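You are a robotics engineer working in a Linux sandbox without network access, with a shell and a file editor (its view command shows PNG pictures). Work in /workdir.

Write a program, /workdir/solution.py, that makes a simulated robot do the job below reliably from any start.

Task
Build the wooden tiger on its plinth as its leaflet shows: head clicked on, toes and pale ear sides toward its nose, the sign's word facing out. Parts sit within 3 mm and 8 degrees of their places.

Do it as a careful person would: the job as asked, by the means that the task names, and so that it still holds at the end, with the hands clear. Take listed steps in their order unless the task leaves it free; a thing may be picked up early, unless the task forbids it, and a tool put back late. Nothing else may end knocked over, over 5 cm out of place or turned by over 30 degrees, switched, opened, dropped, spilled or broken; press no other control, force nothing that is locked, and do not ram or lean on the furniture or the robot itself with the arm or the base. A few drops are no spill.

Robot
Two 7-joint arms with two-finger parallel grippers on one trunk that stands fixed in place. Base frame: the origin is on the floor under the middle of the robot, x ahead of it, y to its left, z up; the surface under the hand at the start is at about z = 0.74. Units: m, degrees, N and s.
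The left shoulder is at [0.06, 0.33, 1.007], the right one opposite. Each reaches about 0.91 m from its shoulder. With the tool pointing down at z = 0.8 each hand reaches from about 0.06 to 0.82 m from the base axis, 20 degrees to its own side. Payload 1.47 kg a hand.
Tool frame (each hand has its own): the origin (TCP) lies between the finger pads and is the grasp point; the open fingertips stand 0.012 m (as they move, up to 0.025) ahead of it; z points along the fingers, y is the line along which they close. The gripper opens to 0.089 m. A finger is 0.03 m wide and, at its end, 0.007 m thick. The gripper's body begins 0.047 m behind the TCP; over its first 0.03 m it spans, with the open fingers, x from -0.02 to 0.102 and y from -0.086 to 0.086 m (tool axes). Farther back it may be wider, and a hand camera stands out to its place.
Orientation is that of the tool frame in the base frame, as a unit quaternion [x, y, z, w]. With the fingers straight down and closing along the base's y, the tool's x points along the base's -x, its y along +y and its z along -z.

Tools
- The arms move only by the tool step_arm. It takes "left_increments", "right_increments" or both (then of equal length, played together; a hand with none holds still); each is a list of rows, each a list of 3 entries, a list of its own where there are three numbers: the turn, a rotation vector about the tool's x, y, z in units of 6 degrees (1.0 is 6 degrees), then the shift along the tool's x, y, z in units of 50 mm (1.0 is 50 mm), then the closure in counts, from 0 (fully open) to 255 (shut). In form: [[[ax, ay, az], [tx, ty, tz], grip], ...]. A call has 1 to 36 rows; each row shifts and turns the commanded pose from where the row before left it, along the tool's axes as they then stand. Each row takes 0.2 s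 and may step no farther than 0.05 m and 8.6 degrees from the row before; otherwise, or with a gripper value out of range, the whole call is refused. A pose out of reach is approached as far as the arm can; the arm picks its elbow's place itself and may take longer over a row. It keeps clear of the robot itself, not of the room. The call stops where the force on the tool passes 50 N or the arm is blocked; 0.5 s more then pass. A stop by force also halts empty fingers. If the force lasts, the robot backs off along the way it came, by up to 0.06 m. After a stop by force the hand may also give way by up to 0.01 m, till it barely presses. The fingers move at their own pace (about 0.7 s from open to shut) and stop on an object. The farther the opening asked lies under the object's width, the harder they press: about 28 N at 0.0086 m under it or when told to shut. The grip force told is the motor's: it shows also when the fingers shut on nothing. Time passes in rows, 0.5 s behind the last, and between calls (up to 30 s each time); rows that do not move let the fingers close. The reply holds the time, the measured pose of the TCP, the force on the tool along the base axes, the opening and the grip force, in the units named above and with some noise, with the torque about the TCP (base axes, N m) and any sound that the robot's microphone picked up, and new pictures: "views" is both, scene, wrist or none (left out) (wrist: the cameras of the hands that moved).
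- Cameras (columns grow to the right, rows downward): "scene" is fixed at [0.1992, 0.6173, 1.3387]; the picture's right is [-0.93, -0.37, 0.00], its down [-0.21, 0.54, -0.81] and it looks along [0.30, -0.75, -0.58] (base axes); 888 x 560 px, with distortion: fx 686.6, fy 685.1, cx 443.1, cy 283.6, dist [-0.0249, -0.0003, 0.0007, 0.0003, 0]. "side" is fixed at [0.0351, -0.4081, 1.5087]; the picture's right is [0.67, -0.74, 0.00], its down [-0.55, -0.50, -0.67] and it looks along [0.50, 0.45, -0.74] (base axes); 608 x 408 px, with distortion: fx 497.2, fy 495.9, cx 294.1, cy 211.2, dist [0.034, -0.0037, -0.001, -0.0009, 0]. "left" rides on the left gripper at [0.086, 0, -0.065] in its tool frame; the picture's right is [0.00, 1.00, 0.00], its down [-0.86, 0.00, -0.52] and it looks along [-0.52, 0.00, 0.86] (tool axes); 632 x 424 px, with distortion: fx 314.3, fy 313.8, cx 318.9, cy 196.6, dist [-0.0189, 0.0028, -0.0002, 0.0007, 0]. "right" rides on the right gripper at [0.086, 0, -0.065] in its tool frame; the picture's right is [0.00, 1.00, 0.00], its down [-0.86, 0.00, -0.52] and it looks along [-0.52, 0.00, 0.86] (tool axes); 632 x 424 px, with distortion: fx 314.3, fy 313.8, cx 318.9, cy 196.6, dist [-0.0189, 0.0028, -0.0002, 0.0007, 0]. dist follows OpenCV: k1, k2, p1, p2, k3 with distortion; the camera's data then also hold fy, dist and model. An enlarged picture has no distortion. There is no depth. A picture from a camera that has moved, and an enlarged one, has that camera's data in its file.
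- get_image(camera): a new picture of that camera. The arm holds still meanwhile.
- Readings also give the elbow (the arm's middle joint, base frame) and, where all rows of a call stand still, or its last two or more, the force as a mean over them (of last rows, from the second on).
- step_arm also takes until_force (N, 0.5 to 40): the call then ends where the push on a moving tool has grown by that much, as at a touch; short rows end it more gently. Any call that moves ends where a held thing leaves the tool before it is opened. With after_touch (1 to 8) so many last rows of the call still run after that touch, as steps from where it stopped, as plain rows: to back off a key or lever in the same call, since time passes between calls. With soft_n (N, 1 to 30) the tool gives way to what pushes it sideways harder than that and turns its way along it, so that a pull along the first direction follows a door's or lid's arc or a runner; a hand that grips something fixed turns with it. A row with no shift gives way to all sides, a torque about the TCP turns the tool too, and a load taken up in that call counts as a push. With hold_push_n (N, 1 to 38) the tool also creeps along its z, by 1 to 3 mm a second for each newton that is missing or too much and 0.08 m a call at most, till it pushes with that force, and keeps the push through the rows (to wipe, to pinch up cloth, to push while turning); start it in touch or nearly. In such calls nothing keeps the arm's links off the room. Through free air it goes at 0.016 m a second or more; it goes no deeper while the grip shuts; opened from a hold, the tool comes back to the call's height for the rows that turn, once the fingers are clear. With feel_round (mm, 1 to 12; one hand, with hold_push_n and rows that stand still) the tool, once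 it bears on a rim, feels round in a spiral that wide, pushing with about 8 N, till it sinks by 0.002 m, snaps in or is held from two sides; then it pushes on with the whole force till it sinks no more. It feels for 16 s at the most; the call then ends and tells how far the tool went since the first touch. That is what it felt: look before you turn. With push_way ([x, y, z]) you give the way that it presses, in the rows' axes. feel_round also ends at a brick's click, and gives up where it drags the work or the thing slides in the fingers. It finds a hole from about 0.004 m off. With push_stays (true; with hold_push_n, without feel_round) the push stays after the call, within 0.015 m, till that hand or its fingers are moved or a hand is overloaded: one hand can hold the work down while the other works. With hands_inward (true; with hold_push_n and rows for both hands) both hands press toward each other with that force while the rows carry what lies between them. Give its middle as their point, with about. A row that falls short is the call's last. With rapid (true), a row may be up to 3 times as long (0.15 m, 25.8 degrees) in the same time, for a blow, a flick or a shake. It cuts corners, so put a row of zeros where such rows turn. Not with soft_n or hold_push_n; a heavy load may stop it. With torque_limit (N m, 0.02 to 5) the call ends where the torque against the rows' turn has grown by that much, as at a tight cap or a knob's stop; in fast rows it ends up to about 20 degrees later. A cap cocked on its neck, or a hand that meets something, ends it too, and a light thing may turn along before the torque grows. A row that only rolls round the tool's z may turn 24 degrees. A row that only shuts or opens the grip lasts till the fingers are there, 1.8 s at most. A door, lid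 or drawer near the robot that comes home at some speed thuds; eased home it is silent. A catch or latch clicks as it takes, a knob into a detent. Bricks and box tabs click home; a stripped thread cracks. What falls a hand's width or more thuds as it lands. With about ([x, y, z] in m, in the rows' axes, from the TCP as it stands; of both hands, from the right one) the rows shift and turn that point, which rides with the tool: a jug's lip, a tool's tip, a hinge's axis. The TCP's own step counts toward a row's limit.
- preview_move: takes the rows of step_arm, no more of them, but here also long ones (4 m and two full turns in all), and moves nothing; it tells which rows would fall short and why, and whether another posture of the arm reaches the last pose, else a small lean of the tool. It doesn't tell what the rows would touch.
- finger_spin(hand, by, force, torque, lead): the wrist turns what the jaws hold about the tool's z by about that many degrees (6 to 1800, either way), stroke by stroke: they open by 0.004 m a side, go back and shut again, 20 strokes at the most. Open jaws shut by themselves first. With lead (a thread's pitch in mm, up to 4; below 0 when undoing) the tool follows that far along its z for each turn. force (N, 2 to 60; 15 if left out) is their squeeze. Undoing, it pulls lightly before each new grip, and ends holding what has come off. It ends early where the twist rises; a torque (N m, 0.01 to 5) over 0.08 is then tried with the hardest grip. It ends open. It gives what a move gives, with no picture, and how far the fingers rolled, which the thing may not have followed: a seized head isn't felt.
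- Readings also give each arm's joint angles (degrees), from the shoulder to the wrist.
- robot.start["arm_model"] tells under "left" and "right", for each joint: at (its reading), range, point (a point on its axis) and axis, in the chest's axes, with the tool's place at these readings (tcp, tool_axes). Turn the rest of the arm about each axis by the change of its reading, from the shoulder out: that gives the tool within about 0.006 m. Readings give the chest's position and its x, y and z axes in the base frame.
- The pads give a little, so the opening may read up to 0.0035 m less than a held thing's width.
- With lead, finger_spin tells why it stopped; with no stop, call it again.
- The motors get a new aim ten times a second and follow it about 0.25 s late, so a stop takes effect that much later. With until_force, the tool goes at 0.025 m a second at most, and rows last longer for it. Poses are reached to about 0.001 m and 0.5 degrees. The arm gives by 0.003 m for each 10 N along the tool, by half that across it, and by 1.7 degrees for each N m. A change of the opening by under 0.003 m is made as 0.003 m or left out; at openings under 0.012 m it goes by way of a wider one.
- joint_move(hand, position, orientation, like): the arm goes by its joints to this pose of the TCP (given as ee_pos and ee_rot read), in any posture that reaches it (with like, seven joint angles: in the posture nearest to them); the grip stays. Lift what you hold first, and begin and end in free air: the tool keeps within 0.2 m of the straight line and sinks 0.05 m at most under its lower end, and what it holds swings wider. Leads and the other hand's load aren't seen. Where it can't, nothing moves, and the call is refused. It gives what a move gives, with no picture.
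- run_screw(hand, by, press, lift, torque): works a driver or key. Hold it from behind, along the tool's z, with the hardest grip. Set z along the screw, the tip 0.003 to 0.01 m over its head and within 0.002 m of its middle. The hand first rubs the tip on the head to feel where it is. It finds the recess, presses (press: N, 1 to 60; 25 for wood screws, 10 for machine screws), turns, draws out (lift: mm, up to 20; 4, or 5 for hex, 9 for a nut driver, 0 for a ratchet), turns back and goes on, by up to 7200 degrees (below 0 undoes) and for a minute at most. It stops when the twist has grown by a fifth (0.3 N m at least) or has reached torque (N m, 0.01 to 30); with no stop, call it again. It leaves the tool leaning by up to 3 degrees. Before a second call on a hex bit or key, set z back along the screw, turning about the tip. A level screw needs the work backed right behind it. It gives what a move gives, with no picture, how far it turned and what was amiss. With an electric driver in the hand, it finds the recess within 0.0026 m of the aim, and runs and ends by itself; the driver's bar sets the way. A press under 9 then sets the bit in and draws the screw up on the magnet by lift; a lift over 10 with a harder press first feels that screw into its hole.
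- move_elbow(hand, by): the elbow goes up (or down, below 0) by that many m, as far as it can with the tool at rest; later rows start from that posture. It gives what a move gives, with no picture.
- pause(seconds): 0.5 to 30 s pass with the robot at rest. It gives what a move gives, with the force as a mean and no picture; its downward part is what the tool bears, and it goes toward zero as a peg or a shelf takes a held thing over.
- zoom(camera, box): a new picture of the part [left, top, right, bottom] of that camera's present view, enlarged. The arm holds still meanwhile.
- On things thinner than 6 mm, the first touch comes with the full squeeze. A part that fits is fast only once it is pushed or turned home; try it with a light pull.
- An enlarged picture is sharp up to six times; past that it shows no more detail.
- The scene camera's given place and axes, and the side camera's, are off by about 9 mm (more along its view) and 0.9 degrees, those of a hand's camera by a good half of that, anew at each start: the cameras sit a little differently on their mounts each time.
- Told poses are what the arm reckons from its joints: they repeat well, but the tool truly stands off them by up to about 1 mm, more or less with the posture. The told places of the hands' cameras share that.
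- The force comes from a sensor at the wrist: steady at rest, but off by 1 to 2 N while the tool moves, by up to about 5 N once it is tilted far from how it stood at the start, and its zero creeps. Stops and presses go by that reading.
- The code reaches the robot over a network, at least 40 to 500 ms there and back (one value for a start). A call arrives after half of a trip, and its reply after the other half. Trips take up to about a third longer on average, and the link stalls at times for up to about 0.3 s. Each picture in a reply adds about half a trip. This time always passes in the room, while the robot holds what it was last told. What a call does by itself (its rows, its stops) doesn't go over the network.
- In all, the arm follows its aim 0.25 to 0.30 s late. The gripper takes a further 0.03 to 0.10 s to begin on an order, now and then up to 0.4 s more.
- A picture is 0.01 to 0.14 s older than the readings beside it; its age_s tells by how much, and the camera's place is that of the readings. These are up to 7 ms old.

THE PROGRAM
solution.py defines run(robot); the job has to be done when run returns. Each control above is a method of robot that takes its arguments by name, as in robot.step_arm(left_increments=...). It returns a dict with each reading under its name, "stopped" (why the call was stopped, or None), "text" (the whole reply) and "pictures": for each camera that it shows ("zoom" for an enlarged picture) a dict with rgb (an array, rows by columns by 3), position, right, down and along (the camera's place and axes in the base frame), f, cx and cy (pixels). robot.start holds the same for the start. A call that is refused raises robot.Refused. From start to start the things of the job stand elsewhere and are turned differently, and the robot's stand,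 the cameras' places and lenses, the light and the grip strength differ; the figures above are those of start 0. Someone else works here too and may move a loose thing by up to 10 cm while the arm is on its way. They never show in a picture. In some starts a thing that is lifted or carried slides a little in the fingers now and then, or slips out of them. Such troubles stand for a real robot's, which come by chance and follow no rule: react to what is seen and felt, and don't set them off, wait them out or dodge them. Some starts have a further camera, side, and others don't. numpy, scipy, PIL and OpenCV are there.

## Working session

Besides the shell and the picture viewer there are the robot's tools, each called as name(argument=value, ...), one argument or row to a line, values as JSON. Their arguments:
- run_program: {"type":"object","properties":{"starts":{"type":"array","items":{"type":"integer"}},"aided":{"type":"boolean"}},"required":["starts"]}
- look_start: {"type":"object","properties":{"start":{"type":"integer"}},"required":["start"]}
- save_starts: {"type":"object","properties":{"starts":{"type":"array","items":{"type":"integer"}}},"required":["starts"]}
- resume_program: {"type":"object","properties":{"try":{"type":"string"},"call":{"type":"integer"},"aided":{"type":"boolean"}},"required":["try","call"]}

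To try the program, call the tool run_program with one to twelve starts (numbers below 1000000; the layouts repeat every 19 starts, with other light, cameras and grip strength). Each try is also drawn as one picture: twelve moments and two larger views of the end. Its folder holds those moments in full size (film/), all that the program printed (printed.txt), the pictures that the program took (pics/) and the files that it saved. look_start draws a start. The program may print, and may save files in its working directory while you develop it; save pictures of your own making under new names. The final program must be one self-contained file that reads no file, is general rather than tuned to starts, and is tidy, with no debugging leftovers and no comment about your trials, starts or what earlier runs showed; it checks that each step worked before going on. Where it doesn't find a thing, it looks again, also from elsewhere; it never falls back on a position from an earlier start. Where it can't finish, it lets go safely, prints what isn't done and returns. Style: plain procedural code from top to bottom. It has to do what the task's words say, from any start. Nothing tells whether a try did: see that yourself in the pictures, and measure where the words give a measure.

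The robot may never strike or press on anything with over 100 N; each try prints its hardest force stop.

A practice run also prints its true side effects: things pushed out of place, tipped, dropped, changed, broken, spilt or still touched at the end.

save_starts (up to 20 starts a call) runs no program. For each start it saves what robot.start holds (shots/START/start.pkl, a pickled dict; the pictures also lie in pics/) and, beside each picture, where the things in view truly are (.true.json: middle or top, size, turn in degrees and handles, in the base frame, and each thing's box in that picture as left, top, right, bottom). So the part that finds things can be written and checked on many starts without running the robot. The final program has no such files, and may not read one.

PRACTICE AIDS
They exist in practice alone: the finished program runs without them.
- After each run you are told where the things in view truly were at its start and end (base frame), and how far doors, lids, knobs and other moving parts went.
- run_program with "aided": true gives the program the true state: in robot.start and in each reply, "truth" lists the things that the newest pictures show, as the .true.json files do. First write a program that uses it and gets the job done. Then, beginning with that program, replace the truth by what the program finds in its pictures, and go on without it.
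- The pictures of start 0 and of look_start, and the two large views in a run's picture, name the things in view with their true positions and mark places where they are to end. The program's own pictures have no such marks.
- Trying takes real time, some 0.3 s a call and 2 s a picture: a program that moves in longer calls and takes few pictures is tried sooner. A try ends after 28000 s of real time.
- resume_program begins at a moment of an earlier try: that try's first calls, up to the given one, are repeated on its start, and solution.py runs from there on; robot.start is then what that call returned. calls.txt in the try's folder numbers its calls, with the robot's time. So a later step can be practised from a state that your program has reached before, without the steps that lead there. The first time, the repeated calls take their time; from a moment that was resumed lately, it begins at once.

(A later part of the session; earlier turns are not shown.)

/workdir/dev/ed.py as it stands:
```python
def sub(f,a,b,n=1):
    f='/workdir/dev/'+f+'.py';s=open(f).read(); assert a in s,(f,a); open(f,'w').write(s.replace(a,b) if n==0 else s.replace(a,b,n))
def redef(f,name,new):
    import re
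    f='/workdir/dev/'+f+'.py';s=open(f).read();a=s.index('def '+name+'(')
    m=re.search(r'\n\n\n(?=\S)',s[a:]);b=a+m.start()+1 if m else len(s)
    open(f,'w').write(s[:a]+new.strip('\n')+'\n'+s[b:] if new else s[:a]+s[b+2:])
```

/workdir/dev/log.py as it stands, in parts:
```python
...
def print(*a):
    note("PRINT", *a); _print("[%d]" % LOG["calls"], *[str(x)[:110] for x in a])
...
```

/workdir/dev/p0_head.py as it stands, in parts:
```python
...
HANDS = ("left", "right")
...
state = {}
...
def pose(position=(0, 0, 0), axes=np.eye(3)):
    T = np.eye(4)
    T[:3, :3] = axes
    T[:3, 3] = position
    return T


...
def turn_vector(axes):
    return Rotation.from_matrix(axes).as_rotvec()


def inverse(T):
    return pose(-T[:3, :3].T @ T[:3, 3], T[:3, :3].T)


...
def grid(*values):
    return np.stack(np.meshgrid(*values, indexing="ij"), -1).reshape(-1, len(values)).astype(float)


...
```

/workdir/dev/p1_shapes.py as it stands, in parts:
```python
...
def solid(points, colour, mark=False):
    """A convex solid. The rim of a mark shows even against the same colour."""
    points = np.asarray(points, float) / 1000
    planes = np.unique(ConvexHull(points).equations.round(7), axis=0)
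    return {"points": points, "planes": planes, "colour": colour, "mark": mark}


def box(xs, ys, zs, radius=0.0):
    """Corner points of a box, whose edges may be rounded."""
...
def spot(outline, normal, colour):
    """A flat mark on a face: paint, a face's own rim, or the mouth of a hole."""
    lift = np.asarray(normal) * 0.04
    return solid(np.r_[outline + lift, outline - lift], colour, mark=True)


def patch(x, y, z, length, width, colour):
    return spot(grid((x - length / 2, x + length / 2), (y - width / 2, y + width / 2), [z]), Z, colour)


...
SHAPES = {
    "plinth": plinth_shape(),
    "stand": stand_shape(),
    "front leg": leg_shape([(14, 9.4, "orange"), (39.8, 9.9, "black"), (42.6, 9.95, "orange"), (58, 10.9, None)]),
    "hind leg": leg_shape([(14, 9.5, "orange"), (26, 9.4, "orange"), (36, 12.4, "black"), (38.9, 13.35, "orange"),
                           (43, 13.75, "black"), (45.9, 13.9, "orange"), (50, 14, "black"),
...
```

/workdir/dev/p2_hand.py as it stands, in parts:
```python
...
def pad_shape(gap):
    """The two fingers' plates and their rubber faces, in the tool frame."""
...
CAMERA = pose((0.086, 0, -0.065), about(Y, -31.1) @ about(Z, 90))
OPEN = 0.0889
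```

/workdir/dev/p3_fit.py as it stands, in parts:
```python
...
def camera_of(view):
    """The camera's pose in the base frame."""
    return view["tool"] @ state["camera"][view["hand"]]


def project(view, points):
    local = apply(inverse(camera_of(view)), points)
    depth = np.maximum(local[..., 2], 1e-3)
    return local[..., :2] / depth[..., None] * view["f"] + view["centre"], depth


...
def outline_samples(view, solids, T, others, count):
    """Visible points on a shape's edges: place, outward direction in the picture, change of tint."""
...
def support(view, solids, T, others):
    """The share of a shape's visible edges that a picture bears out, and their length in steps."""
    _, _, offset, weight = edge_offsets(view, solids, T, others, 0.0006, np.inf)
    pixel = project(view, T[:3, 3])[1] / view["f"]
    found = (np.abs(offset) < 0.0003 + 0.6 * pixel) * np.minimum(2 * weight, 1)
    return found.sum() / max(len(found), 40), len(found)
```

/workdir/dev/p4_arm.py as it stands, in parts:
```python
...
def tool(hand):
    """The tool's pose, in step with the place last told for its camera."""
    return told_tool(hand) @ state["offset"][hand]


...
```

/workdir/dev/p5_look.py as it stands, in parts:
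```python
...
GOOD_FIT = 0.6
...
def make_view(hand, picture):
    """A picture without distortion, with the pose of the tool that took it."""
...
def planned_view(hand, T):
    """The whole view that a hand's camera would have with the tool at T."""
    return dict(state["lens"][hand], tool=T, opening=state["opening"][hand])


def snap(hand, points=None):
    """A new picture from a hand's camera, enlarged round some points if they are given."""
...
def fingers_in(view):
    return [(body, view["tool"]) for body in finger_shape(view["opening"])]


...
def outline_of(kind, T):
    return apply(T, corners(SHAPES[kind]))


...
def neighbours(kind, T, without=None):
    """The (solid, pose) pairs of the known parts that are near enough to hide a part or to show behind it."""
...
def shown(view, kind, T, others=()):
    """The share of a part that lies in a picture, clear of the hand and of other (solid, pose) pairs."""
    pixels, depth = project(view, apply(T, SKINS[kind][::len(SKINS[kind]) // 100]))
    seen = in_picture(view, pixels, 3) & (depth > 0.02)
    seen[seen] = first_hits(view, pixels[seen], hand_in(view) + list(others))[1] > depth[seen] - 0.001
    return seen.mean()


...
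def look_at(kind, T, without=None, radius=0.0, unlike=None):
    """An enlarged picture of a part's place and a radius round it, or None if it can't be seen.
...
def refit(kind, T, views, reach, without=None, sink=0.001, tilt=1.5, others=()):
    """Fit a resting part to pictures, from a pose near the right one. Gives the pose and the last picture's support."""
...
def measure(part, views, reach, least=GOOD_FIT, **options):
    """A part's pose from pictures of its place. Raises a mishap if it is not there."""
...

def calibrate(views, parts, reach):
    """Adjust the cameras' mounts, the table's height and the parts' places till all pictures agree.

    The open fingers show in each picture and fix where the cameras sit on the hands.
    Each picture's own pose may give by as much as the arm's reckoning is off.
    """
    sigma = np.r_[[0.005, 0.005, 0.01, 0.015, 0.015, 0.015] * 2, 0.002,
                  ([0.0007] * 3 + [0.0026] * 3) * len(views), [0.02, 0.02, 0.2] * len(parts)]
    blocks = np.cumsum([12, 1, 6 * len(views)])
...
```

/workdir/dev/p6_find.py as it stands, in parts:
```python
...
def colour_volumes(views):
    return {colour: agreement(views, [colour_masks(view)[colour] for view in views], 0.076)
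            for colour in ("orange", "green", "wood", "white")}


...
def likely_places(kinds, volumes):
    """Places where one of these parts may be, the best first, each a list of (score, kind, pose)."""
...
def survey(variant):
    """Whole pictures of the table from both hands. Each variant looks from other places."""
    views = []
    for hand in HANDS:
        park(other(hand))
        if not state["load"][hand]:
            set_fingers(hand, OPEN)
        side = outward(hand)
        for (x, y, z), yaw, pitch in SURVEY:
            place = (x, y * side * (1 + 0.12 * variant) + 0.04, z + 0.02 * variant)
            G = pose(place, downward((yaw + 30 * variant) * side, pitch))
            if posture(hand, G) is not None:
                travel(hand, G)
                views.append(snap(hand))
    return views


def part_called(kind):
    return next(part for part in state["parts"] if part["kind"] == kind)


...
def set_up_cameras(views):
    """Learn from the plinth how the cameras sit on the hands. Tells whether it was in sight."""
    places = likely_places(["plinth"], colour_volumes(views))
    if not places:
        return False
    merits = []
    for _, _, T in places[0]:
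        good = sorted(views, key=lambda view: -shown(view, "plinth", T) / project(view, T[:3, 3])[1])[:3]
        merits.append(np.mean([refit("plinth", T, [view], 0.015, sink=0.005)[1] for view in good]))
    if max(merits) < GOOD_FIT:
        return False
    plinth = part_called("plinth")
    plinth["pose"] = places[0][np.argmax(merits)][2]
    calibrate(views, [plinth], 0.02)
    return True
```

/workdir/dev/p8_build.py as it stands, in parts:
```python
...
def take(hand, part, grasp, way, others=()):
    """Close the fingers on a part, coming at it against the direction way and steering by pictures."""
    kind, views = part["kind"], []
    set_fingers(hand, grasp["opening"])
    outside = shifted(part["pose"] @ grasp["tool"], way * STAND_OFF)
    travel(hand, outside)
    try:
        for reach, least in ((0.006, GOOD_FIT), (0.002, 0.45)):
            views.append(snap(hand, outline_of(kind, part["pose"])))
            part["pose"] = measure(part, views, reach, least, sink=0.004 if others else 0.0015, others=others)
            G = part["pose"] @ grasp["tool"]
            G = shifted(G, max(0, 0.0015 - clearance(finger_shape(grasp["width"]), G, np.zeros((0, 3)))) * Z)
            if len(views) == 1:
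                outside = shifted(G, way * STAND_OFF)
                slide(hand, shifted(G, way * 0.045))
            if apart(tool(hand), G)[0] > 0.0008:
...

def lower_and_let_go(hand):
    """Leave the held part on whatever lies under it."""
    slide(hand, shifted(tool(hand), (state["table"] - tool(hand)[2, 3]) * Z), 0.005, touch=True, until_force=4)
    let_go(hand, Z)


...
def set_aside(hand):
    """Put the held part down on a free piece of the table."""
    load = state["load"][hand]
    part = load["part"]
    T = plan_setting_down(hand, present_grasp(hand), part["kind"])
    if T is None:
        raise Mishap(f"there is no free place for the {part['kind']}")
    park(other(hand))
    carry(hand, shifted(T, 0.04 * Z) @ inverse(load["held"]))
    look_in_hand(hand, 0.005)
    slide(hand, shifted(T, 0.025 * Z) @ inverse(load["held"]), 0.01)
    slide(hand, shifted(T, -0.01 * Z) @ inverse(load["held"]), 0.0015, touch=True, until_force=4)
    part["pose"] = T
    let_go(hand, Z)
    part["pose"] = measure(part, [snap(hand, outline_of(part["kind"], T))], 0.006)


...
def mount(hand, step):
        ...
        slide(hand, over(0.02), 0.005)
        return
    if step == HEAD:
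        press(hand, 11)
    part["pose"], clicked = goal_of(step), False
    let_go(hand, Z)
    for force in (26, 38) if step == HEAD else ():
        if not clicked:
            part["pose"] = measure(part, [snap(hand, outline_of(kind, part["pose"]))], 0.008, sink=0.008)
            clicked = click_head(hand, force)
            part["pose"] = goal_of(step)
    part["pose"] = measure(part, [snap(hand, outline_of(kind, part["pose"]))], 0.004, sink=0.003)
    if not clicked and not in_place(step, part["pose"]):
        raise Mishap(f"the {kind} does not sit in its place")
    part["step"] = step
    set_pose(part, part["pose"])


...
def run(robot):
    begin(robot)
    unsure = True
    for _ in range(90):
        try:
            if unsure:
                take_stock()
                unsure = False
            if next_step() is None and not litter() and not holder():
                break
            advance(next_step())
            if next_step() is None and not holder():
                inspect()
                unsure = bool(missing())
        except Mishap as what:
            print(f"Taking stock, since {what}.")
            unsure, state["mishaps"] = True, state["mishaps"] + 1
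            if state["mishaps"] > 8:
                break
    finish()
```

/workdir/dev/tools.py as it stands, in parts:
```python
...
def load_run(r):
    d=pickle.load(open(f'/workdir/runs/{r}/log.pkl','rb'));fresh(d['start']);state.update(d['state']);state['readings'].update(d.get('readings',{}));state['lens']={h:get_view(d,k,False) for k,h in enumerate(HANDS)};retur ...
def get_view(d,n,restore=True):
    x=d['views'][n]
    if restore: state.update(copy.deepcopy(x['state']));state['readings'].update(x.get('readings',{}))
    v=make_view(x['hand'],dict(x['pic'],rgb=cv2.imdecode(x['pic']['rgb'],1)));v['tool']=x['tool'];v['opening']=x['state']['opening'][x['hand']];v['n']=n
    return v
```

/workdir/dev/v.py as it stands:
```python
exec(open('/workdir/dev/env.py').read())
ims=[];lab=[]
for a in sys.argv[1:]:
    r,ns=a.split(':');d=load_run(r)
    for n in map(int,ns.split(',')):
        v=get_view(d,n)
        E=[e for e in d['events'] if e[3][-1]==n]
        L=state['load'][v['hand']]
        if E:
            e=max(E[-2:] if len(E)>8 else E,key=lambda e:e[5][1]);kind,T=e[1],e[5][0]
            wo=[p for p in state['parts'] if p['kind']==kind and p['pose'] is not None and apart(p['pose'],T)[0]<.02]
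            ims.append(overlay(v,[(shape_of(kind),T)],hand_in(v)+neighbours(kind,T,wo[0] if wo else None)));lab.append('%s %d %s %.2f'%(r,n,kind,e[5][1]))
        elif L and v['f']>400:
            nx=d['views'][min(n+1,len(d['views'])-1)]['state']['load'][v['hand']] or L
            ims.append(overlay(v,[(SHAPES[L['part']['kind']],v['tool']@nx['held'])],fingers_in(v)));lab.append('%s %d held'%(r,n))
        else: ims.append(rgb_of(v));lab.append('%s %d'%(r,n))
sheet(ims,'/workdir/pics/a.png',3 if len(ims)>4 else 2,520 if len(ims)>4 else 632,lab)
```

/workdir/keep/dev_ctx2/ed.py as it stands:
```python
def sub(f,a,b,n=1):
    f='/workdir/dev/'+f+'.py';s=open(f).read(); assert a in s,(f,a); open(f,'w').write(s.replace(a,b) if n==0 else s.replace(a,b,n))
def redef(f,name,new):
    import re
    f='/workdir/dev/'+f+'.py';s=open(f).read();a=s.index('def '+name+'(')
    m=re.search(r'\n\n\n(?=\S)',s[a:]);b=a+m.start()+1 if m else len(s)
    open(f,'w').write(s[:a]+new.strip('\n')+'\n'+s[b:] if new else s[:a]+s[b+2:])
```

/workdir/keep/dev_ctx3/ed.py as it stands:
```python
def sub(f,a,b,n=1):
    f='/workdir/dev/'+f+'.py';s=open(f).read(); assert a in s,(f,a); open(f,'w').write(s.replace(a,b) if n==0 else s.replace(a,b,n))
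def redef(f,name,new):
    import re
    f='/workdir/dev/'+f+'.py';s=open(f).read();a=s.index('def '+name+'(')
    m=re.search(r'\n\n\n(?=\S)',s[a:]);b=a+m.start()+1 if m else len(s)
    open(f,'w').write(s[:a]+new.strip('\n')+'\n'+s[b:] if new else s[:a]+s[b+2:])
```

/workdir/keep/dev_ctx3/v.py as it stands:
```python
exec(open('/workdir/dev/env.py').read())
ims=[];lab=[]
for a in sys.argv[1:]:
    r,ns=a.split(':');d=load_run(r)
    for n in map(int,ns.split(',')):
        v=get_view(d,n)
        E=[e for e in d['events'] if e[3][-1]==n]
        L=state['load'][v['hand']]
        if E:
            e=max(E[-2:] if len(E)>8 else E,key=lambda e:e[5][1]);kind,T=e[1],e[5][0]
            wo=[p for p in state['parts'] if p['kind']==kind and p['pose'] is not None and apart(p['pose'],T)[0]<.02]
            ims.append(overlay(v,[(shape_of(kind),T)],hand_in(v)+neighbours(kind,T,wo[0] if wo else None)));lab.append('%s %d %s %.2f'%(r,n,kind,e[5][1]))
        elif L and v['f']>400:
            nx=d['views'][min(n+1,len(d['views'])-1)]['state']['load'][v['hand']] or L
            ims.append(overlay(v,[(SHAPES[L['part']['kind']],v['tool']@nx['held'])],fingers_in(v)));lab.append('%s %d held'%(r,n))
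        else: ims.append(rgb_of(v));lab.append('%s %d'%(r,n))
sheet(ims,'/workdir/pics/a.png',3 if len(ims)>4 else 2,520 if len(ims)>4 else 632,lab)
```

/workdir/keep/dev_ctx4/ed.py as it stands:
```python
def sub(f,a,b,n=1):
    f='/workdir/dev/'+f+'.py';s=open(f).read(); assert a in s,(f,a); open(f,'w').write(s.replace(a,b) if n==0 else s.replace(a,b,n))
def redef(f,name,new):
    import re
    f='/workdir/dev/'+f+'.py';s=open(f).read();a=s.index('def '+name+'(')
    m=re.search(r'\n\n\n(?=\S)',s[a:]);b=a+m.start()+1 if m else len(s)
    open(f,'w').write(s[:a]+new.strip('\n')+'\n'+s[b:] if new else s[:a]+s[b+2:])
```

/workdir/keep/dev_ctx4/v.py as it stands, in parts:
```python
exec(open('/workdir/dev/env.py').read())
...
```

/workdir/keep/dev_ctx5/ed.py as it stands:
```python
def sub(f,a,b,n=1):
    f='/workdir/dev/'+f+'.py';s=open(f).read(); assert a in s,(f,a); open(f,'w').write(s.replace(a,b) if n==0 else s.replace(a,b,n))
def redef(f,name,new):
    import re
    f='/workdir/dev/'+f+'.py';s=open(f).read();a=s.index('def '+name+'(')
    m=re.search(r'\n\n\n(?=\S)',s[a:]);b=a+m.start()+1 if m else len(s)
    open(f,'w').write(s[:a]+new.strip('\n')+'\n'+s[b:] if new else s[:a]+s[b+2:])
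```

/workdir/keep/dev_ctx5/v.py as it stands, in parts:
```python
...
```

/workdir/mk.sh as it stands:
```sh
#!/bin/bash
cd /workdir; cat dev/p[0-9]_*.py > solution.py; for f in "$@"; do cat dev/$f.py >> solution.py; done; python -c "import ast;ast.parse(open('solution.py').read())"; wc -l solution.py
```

View /workdir/pics/a.png

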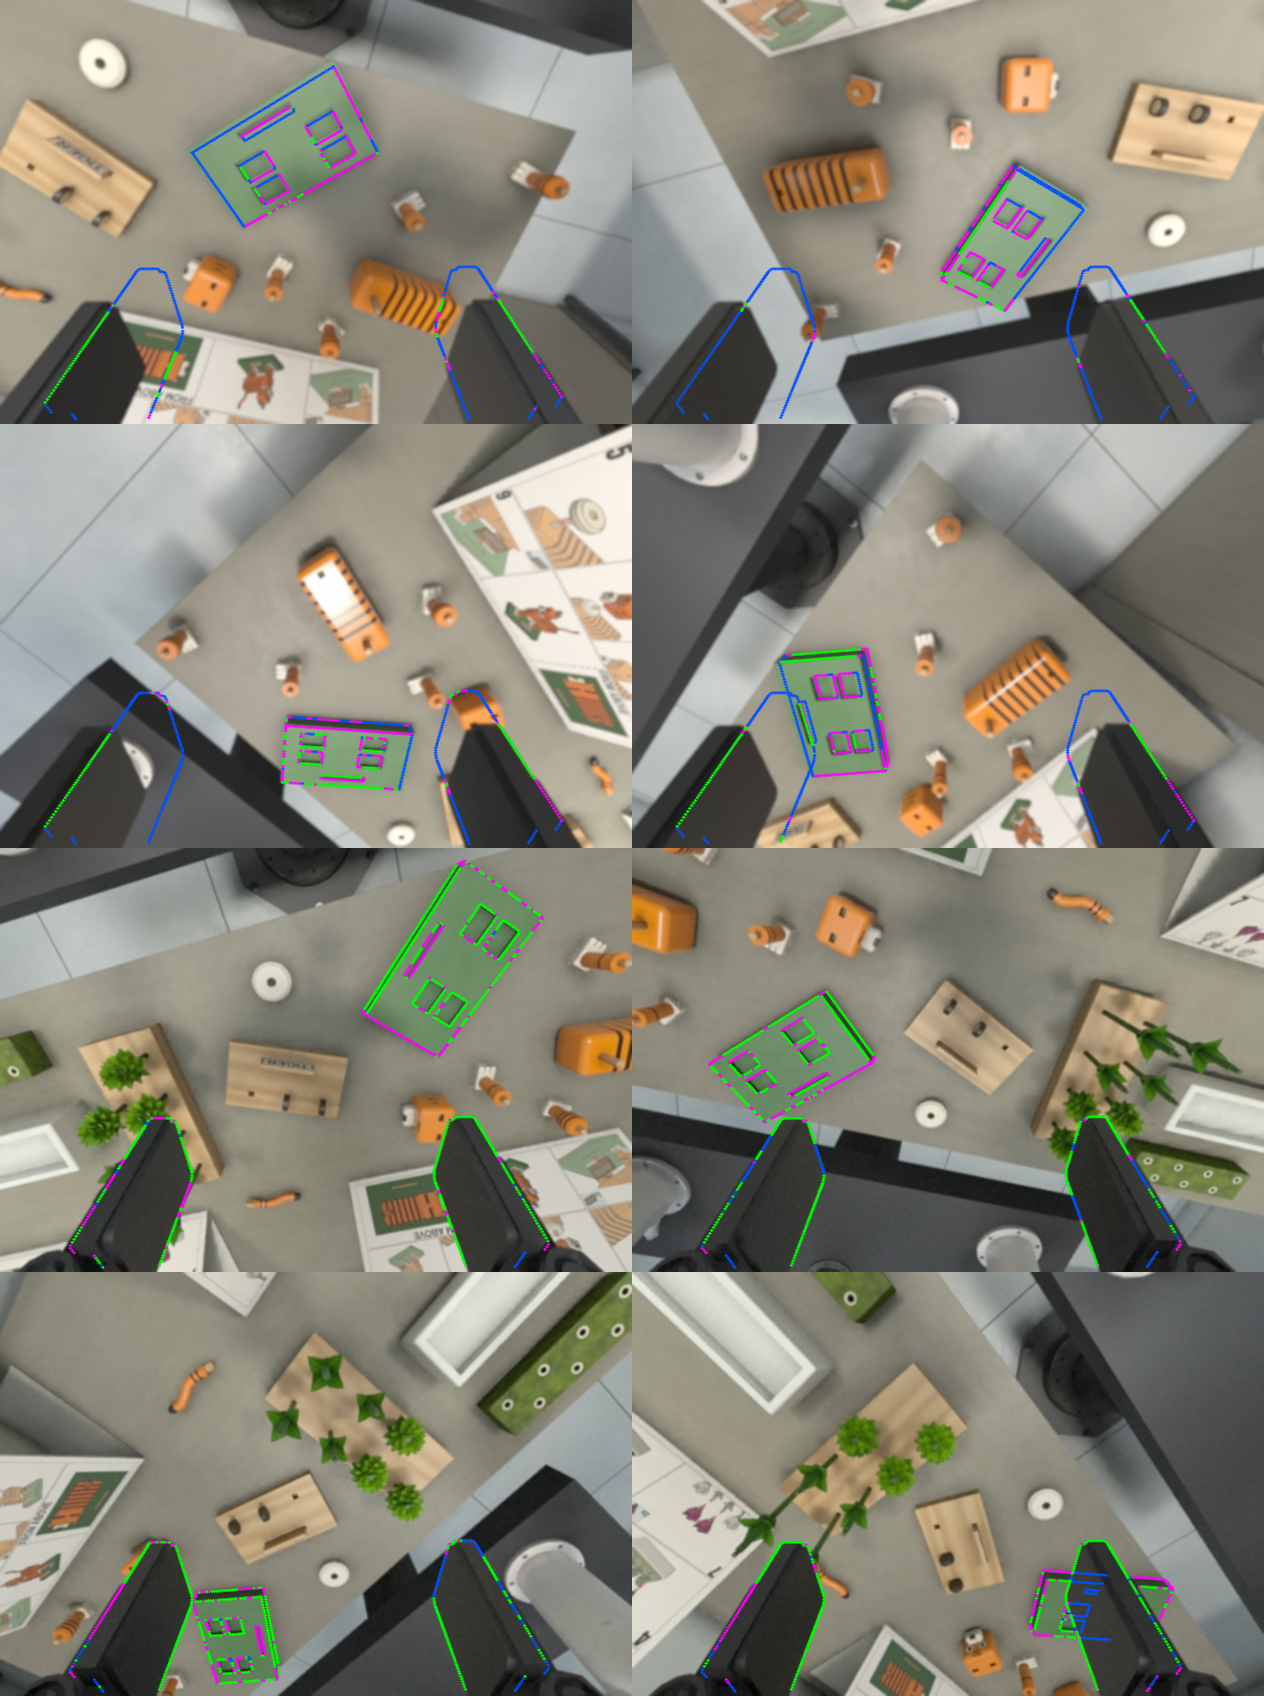

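```bash
cd /workdir/dev; export OMP_NUM_THREADS=1 OPENBLAS_NUM_THREADS=1; PYTHONPATH=. python - <<'EOF'
from ed import *
sub('p5_look','def calibrate(','''def place_camera(hand, views):
    """Find roughly where a camera sits on its hand, from where the open fingers show dark in all its pictures."""
    state["camera"][hand], view = CAMERA, views[0]
    light = cv2.GaussianBlur(np.log(np.max([each["smooth"].sum(2) for each in views], 0) + 30), (0, 0), 2)
    places, normals, tints = outline_samples(view, pad_shape(OPEN), view["tool"], fingers_in(view)[2:], 300)
    shifts = grid(*[np.linspace(-most, most, 21) for most in (0.016, 0.016, 0.026)])
    contrasts = []
    for shift in shifts:
        pixels = project(view, places - camera_of(view)[:3, :3] @ shift)[0]
        inner, outer = cv2.remap(light, np.float32([pixels - 4 * normals, pixels + 4 * normals]), None,
                                 cv2.INTER_LINEAR, borderMode=cv2.BORDER_REPLICATE)
        contrasts.append((outer - inner) @ tints[:, 2])
    state["camera"][hand] = CAMERA @ pose(shifts[np.argmax(contrasts)])


def calibrate(''')
sub('p6_find','''    places = likely_places(["plinth"], colour_volumes(views))
    if not places:''','''    for hand in HANDS:
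        place_camera(hand, [view for view in views if view["hand"] == hand])
    places = likely_places(["plinth"], colour_volumes(views))
    if not places:''')
EOF
cd ..; cat > dev/t_cal2.py <<'EOF'
exec(open('/workdir/dev/env.py').read())
def cs(c): return np.r_[(inverse(CAMERA)@c)[:3,3]*1e3,np.degrees(turn_vector((inverse(CAMERA)@c)[:3,:3]))].round(1)
pc=place_camera
def place_camera(h,V): pc(h,V);R[h]=cs(state['camera'][h])[:3]
for r in sys.argv[1:]:
    try: d=load_run(r)
    except Exception as e: continue
    cam=dict(d['state']['camera']);tb=d['state']['table'];R={}
    W=[n for n in range(2,12) if d['views'][n]['pic']['f']<330 and d['views'][n]['call']<24]
    V=[]
    for n in W:
        x=d['views'][n];get_view(d,n);V.append(make_view(x['hand'],dict(x['pic'],rgb=cv2.imdecode(x['pic']['rgb'],1))))
    t=time.time();ok=set_up_cameras(V);P=part_called('plinth')['pose']
    print(r,ok,'table %.1f (was %.1f) %.0fs'%(state['table']*1e3,tb*1e3,time.time()-t))
    for h in HANDS:
        S=[support(v,pad_shape(OPEN),v['tool'],fingers_in(v)[2:])[0] for v in V if v['hand']==h]
        Q=[support(v,SHAPES['plinth'],P,fingers_in(v))[0] for v in V if v['hand']==h and shown(v,'plinth',P)>.6]
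        print('   ',h[0],'rough',R[h],'fine',cs(state['camera'][h]),'change',cs(state['camera'][h])[:3]-cs(cam[h])[:3],'pads %.2f plinth %.2f'%(np.mean(S),np.mean(Q)))
EOF
python dev/t_cal2.py 019_start{27,29,31,32,33,34,35,37} 018_start{8,11,18}
```

```text
019_start27 True table 738.9 (was 738.9) 6s
    l rough [4.8 3.2 0. ] fine [ 4.   2.8  1.1 -0.   0.1 -0.4] change [0. 0. 0.] pads 0.78 plinth 0.89
    r rough [-3.2  1.6  7.8] fine [-4.5  0.8  7.7 -0.3  0.3 -0. ] change [-0.1  0.   0. ] pads 0.81 plinth 0.94
019_start29 True table 740.0 (was 740.0) 5s
    l rough [ 1.6 -3.2  2.6] fine [ 1.5 -1.5  3.   0.5  0.4  0.6] change [ 0.  -0.1  0. ] pads 0.73 plinth 0.93
    r rough [-3.2 -6.4 -5.2] fine [-3.3 -5.3 -6.5  0.2  0.1 -0.3] change [0. 0. 0.] pads 0.78 plinth 0.95
019_start31 True table 739.8 (was 739.8) 6s
    l rough [-1.6 -3.2 -5.2] fine [-1.7 -2.5 -4.5  0.3 -0.   0.2] change [0. 0. 0.] pads 0.78 plinth 0.90
    r rough [-1.6 -1.6 -2.6] fine [-1.2 -1.3 -3.1 -0.2  0.1  0.5] change [0. 0. 0.] pads 0.66 plinth 0.86
019_start32 True table 739.2 (was 739.2) 6s
    l rough [ 6.4 -4.8 23.4] fine [ 6.4 -3.7 22.9  0.3  0.4  0.2] change [ 4.8 -6.1 18.4] pads 0.86 plinth 0.82
    r rough [ 1.6 -1.6  0. ] fine [ 1.5 -2.   0.9 -0.3  0.4  0.2] change [0.1 0.  0. ] pads 0.72 plinth 0.96
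019_start33 True table 739.1 (was 739.1) 6s
    l rough [3.2 3.2 0. ] fine [ 3.4  4.1 -0.5  0.5 -0.3 -0. ] change [0. 0. 0.] pads 0.77 plinth 0.92
    r rough [-0.  -1.6  2.6] fine [ 0.6 -2.2  2.7 -0.6  0.1  0.3] change [0. 0. 0.] pads 0.75 plinth 0.98
019_start34 True table 738.7 (was 742.6) 5s
    l rough [ 1.6 -0.   2.6] fine [ 1.4 -1.   3.9 -0.2  0.1  0.2] change [ 0.1  0.4 -0.2] pads 0.80 plinth 0.81
    r rough [ 0.  -0.  20.8] fine [ 0.2  0.1 22.  -0.  -0.2 -0. ] change [ 0.1 -5.4  8.4] pads 0.90 plinth 0.92
019_start35 True table 738.4 (was 738.4) 5s
    l rough [ 6.4  1.6 -5.2] fine [ 6.5  2.6 -6.   0.4 -0.1  0.3] change [0. 0. 0.] pads 0.79 plinth 0.90
    r rough [-0.  -0.  -5.2] fine [ 0.5 -0.1 -5.2 -0.3 -0.1  0.1] change [0. 0. 0.] pads 0.73 plinth 0.98
019_start37 True table 737.8 (was 737.8) 5s
    l rough [0.  1.6 7.8] fine [-0.2  3.2  7.4  0.5  0.4 -0.1] change [0. 0. 0.] pads 0.88 plinth 0.87
    r rough [-4.8 -3.2  5.2] fine [-4.9 -2.7  5.6 -0.2 -0.2  0. ] change [0. 0. 0.] pads 0.84 plinth 0.90
018_start8 True table 739.6 (was 739.6) 6s
    l rough [  3.2  -3.2 -10.4] fine [ 2.7 -3.  -9.7  0.1 -0.1 -0.4] change [0. 0. 0.] pads 0.81 plinth 0.90
    r rough [-1.6 -1.6 -5.2] fine [-0.9 -1.3 -6.1 -0.2 -0.1  0.1] change [0. 0. 0.] pads 0.77 plinth 0.93
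018_start11 True table 738.6 (was 738.6) 6s
    l rough [ 1.6 -0.   2.6] fine [ 3.   1.1  2.1  0.8 -0.7  0.2] change [0. 0. 0.] pads 0.83 plinth 0.87
    r rough [-0.  -1.6  5.2] fine [-0.2 -1.1  4.6 -0.3  0.1  0.4] change [ 0.1 -0.2  0.1] pads 0.68 plinth 0.96
018_start18 True table 738.5 (was 738.5) 6s
    l rough [ 3.2 -3.2  7.8] fine [ 1.4 -2.3  7.   0.3  0.7 -0.4] change [0. 0. 0.] pads 0.87 plinth 0.87
    r rough [-0.  -1.6 -5.2] fine [ 0.  -1.6 -6.3 -0.2  0.2 -0.1] change [0. 0. 0.] pads 0.71 plinth 0.92
```

```bash
cd /workdir; export OMP_NUM_THREADS=1 OPENBLAS_NUM_THREADS=1; cat > dev/t_off.py <<'EOF'
exec(open('/workdir/dev/env.py').read())
for r in sys.argv[1:]:
    d=load_run(r)
    print(r,[(h[0],np.r_[d['state']['offset'][h][:3,3]*1e3,np.degrees(turn_vector(d['state']['offset'][h][:3,:3]))].round(1).tolist()) for h in HANDS],[(round(v['pic']['f']),round(v['pic']['cx']),round(v['pic']['cy'])) for v in d['views'][:2]])
EOF
python dev/t_off.py 019_start{27,29,31,32,33,34,35,37}; grep -h -B6 "PRINT Taking" runs/019_start{31,33}/log.txt | grep -v "^\S* \S*     [lr] " | cut -c1-150
```

```text
019_start27 [('l', [0.4, -0.1, -0.8, -0.0, -0.1, 0.2]), ('r', [0.4, -0.8, 0.9, -0.0, -0.0, 0.1])] [(314, 319, 197), (314, 319, 197)]
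019_start29 [('l', [1.1, -0.2, -0.4, -0.1, -0.1, 0.1]), ('r', [1.5, 0.4, 0.5, 0.1, 0.1, -0.0])] [(314, 319, 197), (314, 319, 197)]
019_start31 [('l', [0.0, -0.5, -0.8, -0.0, -0.2, 0.0]), ('r', [0.2, -0.6, 1.2, -0.0, -0.0, 0.2])] [(314, 319, 197), (314, 319, 197)]
019_start32 [('l', [1.2, -0.3, -0.3, -0.1, -0.0, -0.1]), ('r', [0.2, -0.6, 0.8, 0.0, -0.1, -0.0])] [(314, 319, 197), (314, 319, 197)]
019_start33 [('l', [0.7, 0.2, -0.3, 0.1, 0.0, 0.0]), ('r', [0.5, 0.1, 0.4, -0.0, -0.1, 0.1])] [(314, 319, 197), (314, 319, 197)]
019_start34 [('l', [0.0, -0.6, -0.8, -0.1, -0.1, 0.1]), ('r', [0.5, 0.4, 0.9, -0.1, 0.0, -0.0])] [(314, 319, 197), (314, 319, 197)]
019_start35 [('l', [-0.1, -0.2, -0.6, 0.0, -0.1, -0.0]), ('r', [0.1, 0.1, 0.9, 0.1, -0.0, -0.0])] [(314, 319, 197), (314, 319, 197)]
019_start37 [('l', [0.4, -0.7, -0.1, 0.3, -0.0, -0.1]), ('r', [-0.1, 0.4, 0.7, -0.0, -0.1, -0.1])] [(314, 319, 197), (314, 319, 197)]
[366 560s]   pushed tail (-0.3 -0.1 0.6)(-0.2 -0.1 0.1)
[369 562s]   measure tail [98] (-0.5 0.9 1.7)(-0.7 -0.7 -0.0) 0.96 406 
[369 562s] MOUNTED 9 tail (1.1 -0.0 1.7)(-0.2 1.0 -0.0)
[369 562s]   plan sign 2.9 cpu 3
[371 569s] take left sign (0 -4 40) slant 14 cost 0.4
[376 577s]   measure sign [99] (-2.3 -1.5 1.0)(0.2 -0.6 0.5) 0.60 884 x19
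[378 580s] PRINT Taking stock, since the sign is not where it was.
--
[399 614s]   in hand [108] (0.0 0.0 0.0)(0.0 0.0 0.0) -1.00
[400 614s]   measure plinth [109, 107] (-0.4 -0.0 -0.0)(0.1 0.2 0.3) 0.87 831 x5
[400 614s] push sign home (502.6 176.9 795.4)
[405 624s]   pushed sign (0.5 -0.1 -1.7)(0.1 -0.0 0.0)
[408 626s]   measure sign [110] (0.0 0.0 0.0)(0.0 0.0 0.0) 0.00 0 x19
[408 626s] PRINT Taking stock, since the sign is not where it was.
```

```bash
cd /workdir; export OMP_NUM_THREADS=1 OPENBLAS_NUM_THREADS=1; grep -h "measure sign" runs/019_start*/log.txt runs/018_start*/log.txt| awk '{print $(NF-2),$(NF-1),$NF}' | tr '\n' ';'; python dev/v.py 019_start31:99 018_start18:169 019_start33:110 019_start34:27
```

```text
0.68 883 x19;0.83 970 x12;0.0) 0.91 815;0.76 888 x19;0.72 971 x19;-0.4) 0.99 388;0.60 884 x19;0.1) 0.88 1312;0.78 997 x19;0.3) 0.95 1365;0.3) 0.82 874;0.71 972 x19;0.00 0 x19;0.69 870 x19;0.72 940 x19;-0.1) 1.00 406;0.68 879 x19;0.69 966 x19;-0.0) 0.87 1067;0.63 1168 x19;0.5) 1.00 414;0.68 864 x19;0.70 952 x19;-0.0) 0.88 1055;0.65 1143 x19;-0.2) 0.99 829;0.62 869 x19;0.82 964 x12;0.58 725 x19;
```

View /workdir/pics/a.png

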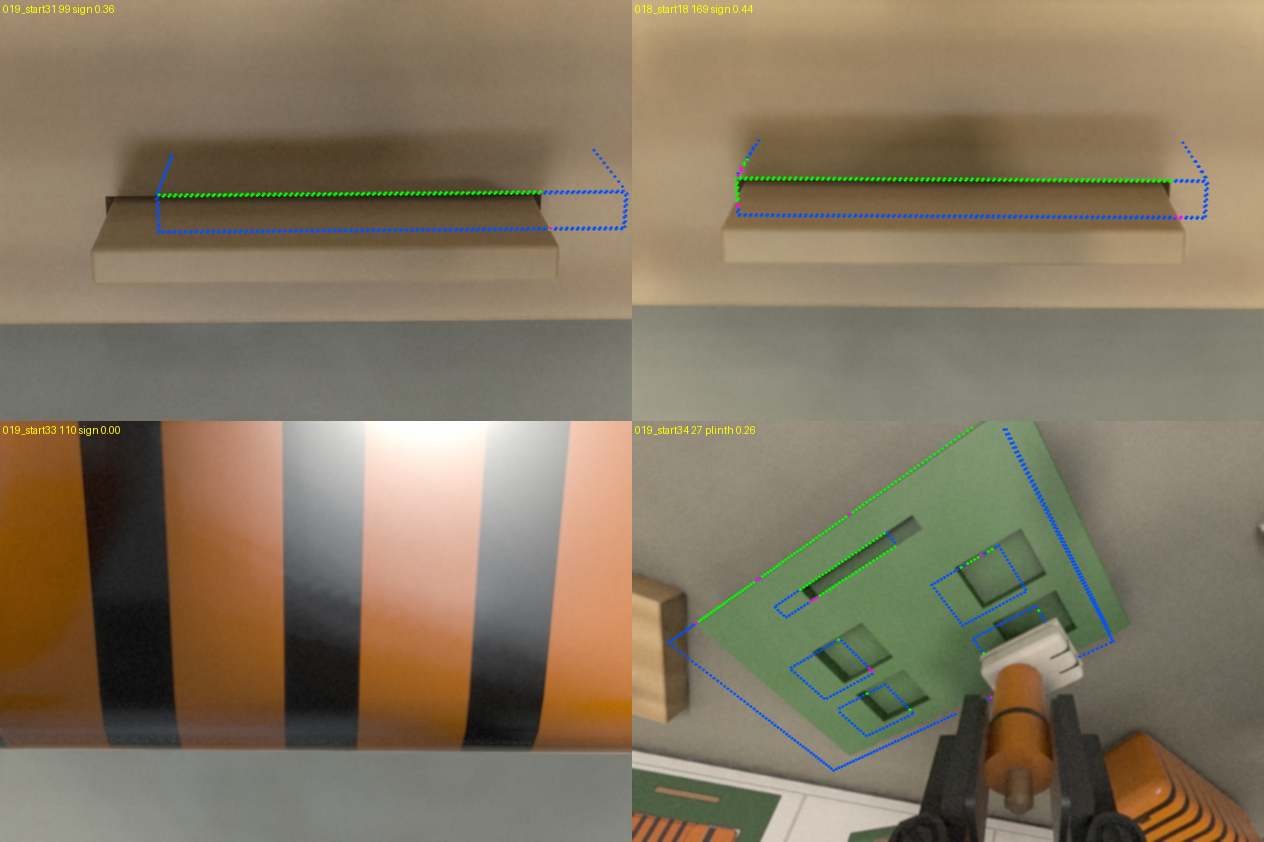

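```bash
cd /workdir; export OMP_NUM_THREADS=1 OPENBLAS_NUM_THREADS=1; sed -i 's/E\[-2:\] if len(E)>8 else E/E/' dev/v.py; python dev/v.py 019_start31:99 018_start18:169,170 019_start34:27
```

```text
(no output)
```

View /workdir/pics/a.png

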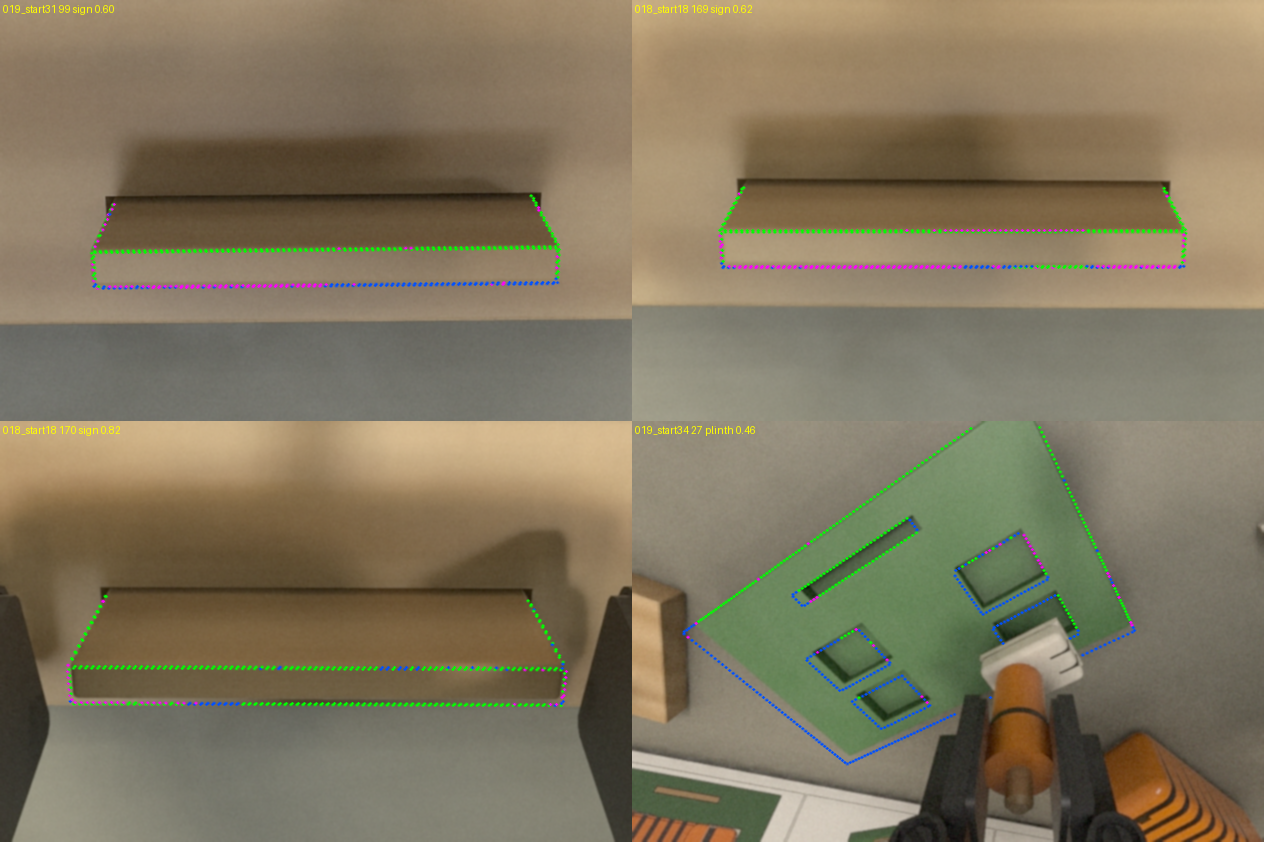

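```bash
cd /workdir/dev; export OMP_NUM_THREADS=1 OPENBLAS_NUM_THREADS=1; cat > t_sign.py <<'EOF'
exec(open('/workdir/dev/env.py').read())
old=SHAPES['sign']
def variant(c,faces=.2):
    word = spot(grid((-31.1, 31.1), [-3], (14.3, 32.2)), Y, "white")
    F = [spot(grid((-35+faces, 35-faces), [y], (1, 34-faces)), Y, "wood") for y in (-2.98, 2.98)]
    plate=solid(box((-35,35),(-3,3),(0,34),c),'wood')
    return [plate,word,patch(0,0,34,70-2*faces,6-2*faces,'wood')]+F
VAR=[old,variant(.7),variant(1.0,.3),variant(1.3,.4)]
rows=[]
for r in ['019_start%d'%s for s in (27,29,31,33,35,37)]+['018_start11','018_start18']:
    d=load_run(r);seen={}
    for e in d['events']:
        if e[1]=='sign' and e[4]>0 and e[5][1]>.55 and e[5][1]>seen.get(e[3][-1],(0,))[0]: seen[e[3][-1]]=(e[5][1],e[5][0])
    for n,(s,T) in list(seen.items())[:5]:
        v=get_view(d,n);P=part_called('sign');o=[]
        for S in VAR: SHAPES['sign']=S;o.append(refit('sign',T,[v],.002,P)[1])
        SHAPES['sign']=old;rows.append(o)
rows=np.array(rows);print(rows[np.argsort(rows[:,0])][:14].T);print(rows.mean(0),len(rows))
EOF
python t_sign.py
```

```text
[[0.59 0.63 0.68 0.69 0.69 0.69 0.71 0.71 0.71 0.71 0.71 0.71 0.76 0.77]
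 [0.71 0.74 0.75 0.73 0.69 0.76 0.69 0.61 0.62 0.71 0.76 0.62 0.83 0.78]
 [0.61 0.64 0.75 0.74 0.75 0.75 0.71 0.59 0.65 0.71 0.78 0.59 0.76 0.77]
 [0.62 0.69 0.82 0.7  0.8  0.75 0.73 0.75 0.71 0.67 0.79 0.75 0.73 0.66]]
[0.86 0.87 0.86 0.85] 39
```

```bash
cd /workdir/dev; export OMP_NUM_THREADS=1 OPENBLAS_NUM_THREADS=1; PYTHONPATH=. python - <<'EOF'
from ed import *
sub('p5_look','''    shifts = grid(*[np.linspace(-most, most, 21) for most in (0.016, 0.016, 0.026)])''','''    shifts = grid(*[np.linspace(-most, most, 25) for most in (0.018, 0.018, 0.036)])''')
sub('p6_find','''    calibrate(views, [plinth], 0.02)
    return True''','''    calibrate(views, [plinth], 0.02)
    shares = [support(view, SHAPES["plinth"], plinth["pose"], fingers_in(view))[0]
              for view in views if shown(view, "plinth", plinth["pose"]) > 0.6]
    if not shares or np.mean(shares) < GOOD_FIT:
        plinth["pose"] = None
    return plinth["pose"] is not None''')
sub('p6_find','Tells whether it was in sight.','Tells whether all pictures then agree.')
sub('p8_build','''        for reach, least in ((0.006, GOOD_FIT), (0.002, 0.45)):''','''        for reach, least in ((0.006, 0.5 if kind == "sign" else GOOD_FIT), (0.002, 0.45)):''')
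sub('p8_build','''def lower_and_let_go(''','''def measure_left(hand, part, reach, **options):
    """Note the pose of a part that a hand has let go of, from where the hand is if the part shows from there."""
    kind, T = part["kind"], part["pose"]
    hidden = shown(planned_view(hand, tool(hand)), kind, T, neighbours(kind, T, part)) < 0.3
    view = hidden and look_at(kind, T, part) or snap(hand, outline_of(kind, T))
    part["pose"] = measure(part, [view], reach, **options)


def lower_and_let_go(''')
sub('p8_build','''    part["pose"] = measure(part, [snap(hand, outline_of(part["kind"], T))], 0.006)''','''    measure_left(hand, part, 0.006)''')
sub('p8_build','''            part["pose"] = measure(part, [snap(hand, outline_of(kind, part["pose"]))], 0.008, sink=0.008)''','''            measure_left(hand, part, 0.008, sink=0.008)''')
sub('p8_build','''    part["pose"] = measure(part, [snap(hand, outline_of(kind, part["pose"]))], 0.004, sink=0.003)''','''    measure_left(hand, part, 0.004, sink=0.003)''')
sub('p8_build','range(90)','range(120)')
sub('p8_build','state["mishaps"] > 8','state["mishaps"] > 12')
EOF
cd ..; python dev/t_cal2.py 019_start{32,34,31} 017_start{7,9,12} | cut -c1-130; for s in 35 37; do grep -v "^\S* \S*     [lr] " runs/019_start$s/log.txt | grep -A14 "PRINT Taking" | grep -v "confirm\|measure" | cut -c1-170; done; grep -h "pushed\|DEPTH" runs/019_start*/log.txt | awk '{print $4,$5=="leg"?"":$5}' | sort | uniq -c | sort -rn | head -3; grep -c "DEPTH" runs/019_start*/log.txt | tr '\n' ' '
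```

```text
019_start32 True table 739.2 (was 739.2) 5s
    l rough [ 7.5 -4.5 24. ] fine [ 6.4 -3.7 22.9  0.3  0.4  0.2] change [ 4.8 -6.1 18.4] pads 0.86 plinth 0.82
    r rough [ 1.5 -1.5  0. ] fine [ 1.5 -2.   0.9 -0.3  0.4  0.2] change [0.1 0.  0. ] pads 0.72 plinth 0.96
019_start34 True table 738.7 (was 742.6) 6s
    l rough [ 1.5 -1.5  3. ] fine [ 1.4 -1.   3.9 -0.2  0.1  0.2] change [ 0.1  0.4 -0.2] pads 0.80 plinth 0.81
    r rough [ 0.  0. 21.] fine [ 0.2  0.1 22.  -0.  -0.2 -0. ] change [ 0.1 -5.4  8.4] pads 0.90 plinth 0.93
019_start31 True table 739.8 (was 739.8) 6s
    l rough [-1.5 -3.  -3. ] fine [-1.7 -2.5 -4.5  0.3 -0.   0.2] change [0. 0. 0.] pads 0.78 plinth 0.90
    r rough [-1.5 -1.5 -3. ] fine [-1.2 -1.3 -3.1 -0.2  0.1  0.5] change [0. 0. 0.] pads 0.66 plinth 0.86
017_start7 True table 739.7 (was 739.7) 5s
    l rough [ 0.   4.5 -0. ] fine [ 0.4  3.9 -1.1 -0.4  0.1 -0.1] change [0. 0. 0.] pads 0.71 plinth 0.92
    r rough [1.5 1.5 3. ] fine [ 2.4  1.3  2.8 -0.  -0.4  0.2] change [0. 0. 0.] pads 0.77 plinth 0.89
017_start9 True table 737.5 (was 737.5) 6s
    l rough [1.5 0.  0. ] fine [-0.4  0.2  0.7  0.   0.4 -0.4] change [0.1 0.  0. ] pads 0.68 plinth 0.94
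    r rough [0.  4.5 9. ] fine [-0.8  4.1  9.1 -0.   0.3 -0.1] change [0. 0. 0.] pads 0.86 plinth 0.93
017_start12 True table 739.8 (was 739.7) 6s
    l rough [-1.5 -0.  -6. ] fine [-0.5 -0.8 -6.2 -0.1 -0.3 -0.1] change [-0.1  0.   0. ] pads 0.77 plinth 0.90
    r rough [-3.  -4.5 18. ] fine [-3.8 -3.6 18.4  0.2  0.3 -0.1] change [0. 0. 0.] pads 0.83 plinth 0.89
[164 284s] PRINT Taking stock, since the body slipped out of the fingers.
[211 383s] search (534 215 765) r 70 [75, 76] True ['body 0.92', 'body 0.91'] [('body', '(549 222 778)', '(0.00 0.02 1.00)')]
[211 383s]   plan body 0.4 cpu 0
--
[336 608s] PRINT Taking stock, since the ear slipped out of the fingers.
[371 672s] identify ear [121] 5 (521 -68 762) yaw -88 0.16 139 rival ear 0.11 212 rejected
[375 683s] search (541 -11 752) r 36 [122, 123] True ['ear 0.78', 'ear 0.85'] [('ear', '(540 -11 756)', '(-0.00 0.00 1.00)')]
[375 683s]   plan ear 0.2 cpu 0
[375 683s]   plan ear 0.3 cpu 0
[375 683s] take right ear (0 0 39) slant 0 cost 0.0
[383 700s]   gap 8.1 of 7.8
[415 673s] PRINT Taking stock, since the sign slipped out of the fingers.
[449 745s] identify sign [119] 4 (485 -179 761) yaw 78 0.44 680 rival sign 0.31 969 rejected
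[453 758s] search (361 -111 758) r 57 [120, 121] True ['sign 0.93', 'sign 0.86'] [('sign', '(361 -108 755)', '(0.00 0.00 1.00)')]
[453 758s]   plan sign 3.0 cpu 3
[453 758s] take right sign (0 -4 40) slant 15 cost 0.4
[461 779s]   gap 70.0 of 70.0
[463 782s]   low way (0 13 29 48) off (-0.2 -0.2 0.3)(0.0 0.0 0.0)
     15 front 
     14 hind 
      3 ear (0.2
runs/019_start27/log.txt:0 runs/019_start29/log.txt:0 runs/019_start31/log.txt:0 runs/019_start32/log.txt:0 runs/019_start33/log.txt:0 runs/019_start34/log.txt:0 runs/019_start35/log.txt:1 runs/019_start37/log.txt:0 
```

```bash
cd /workdir; ./mk.sh log
```

```text
2346 solution.py
```

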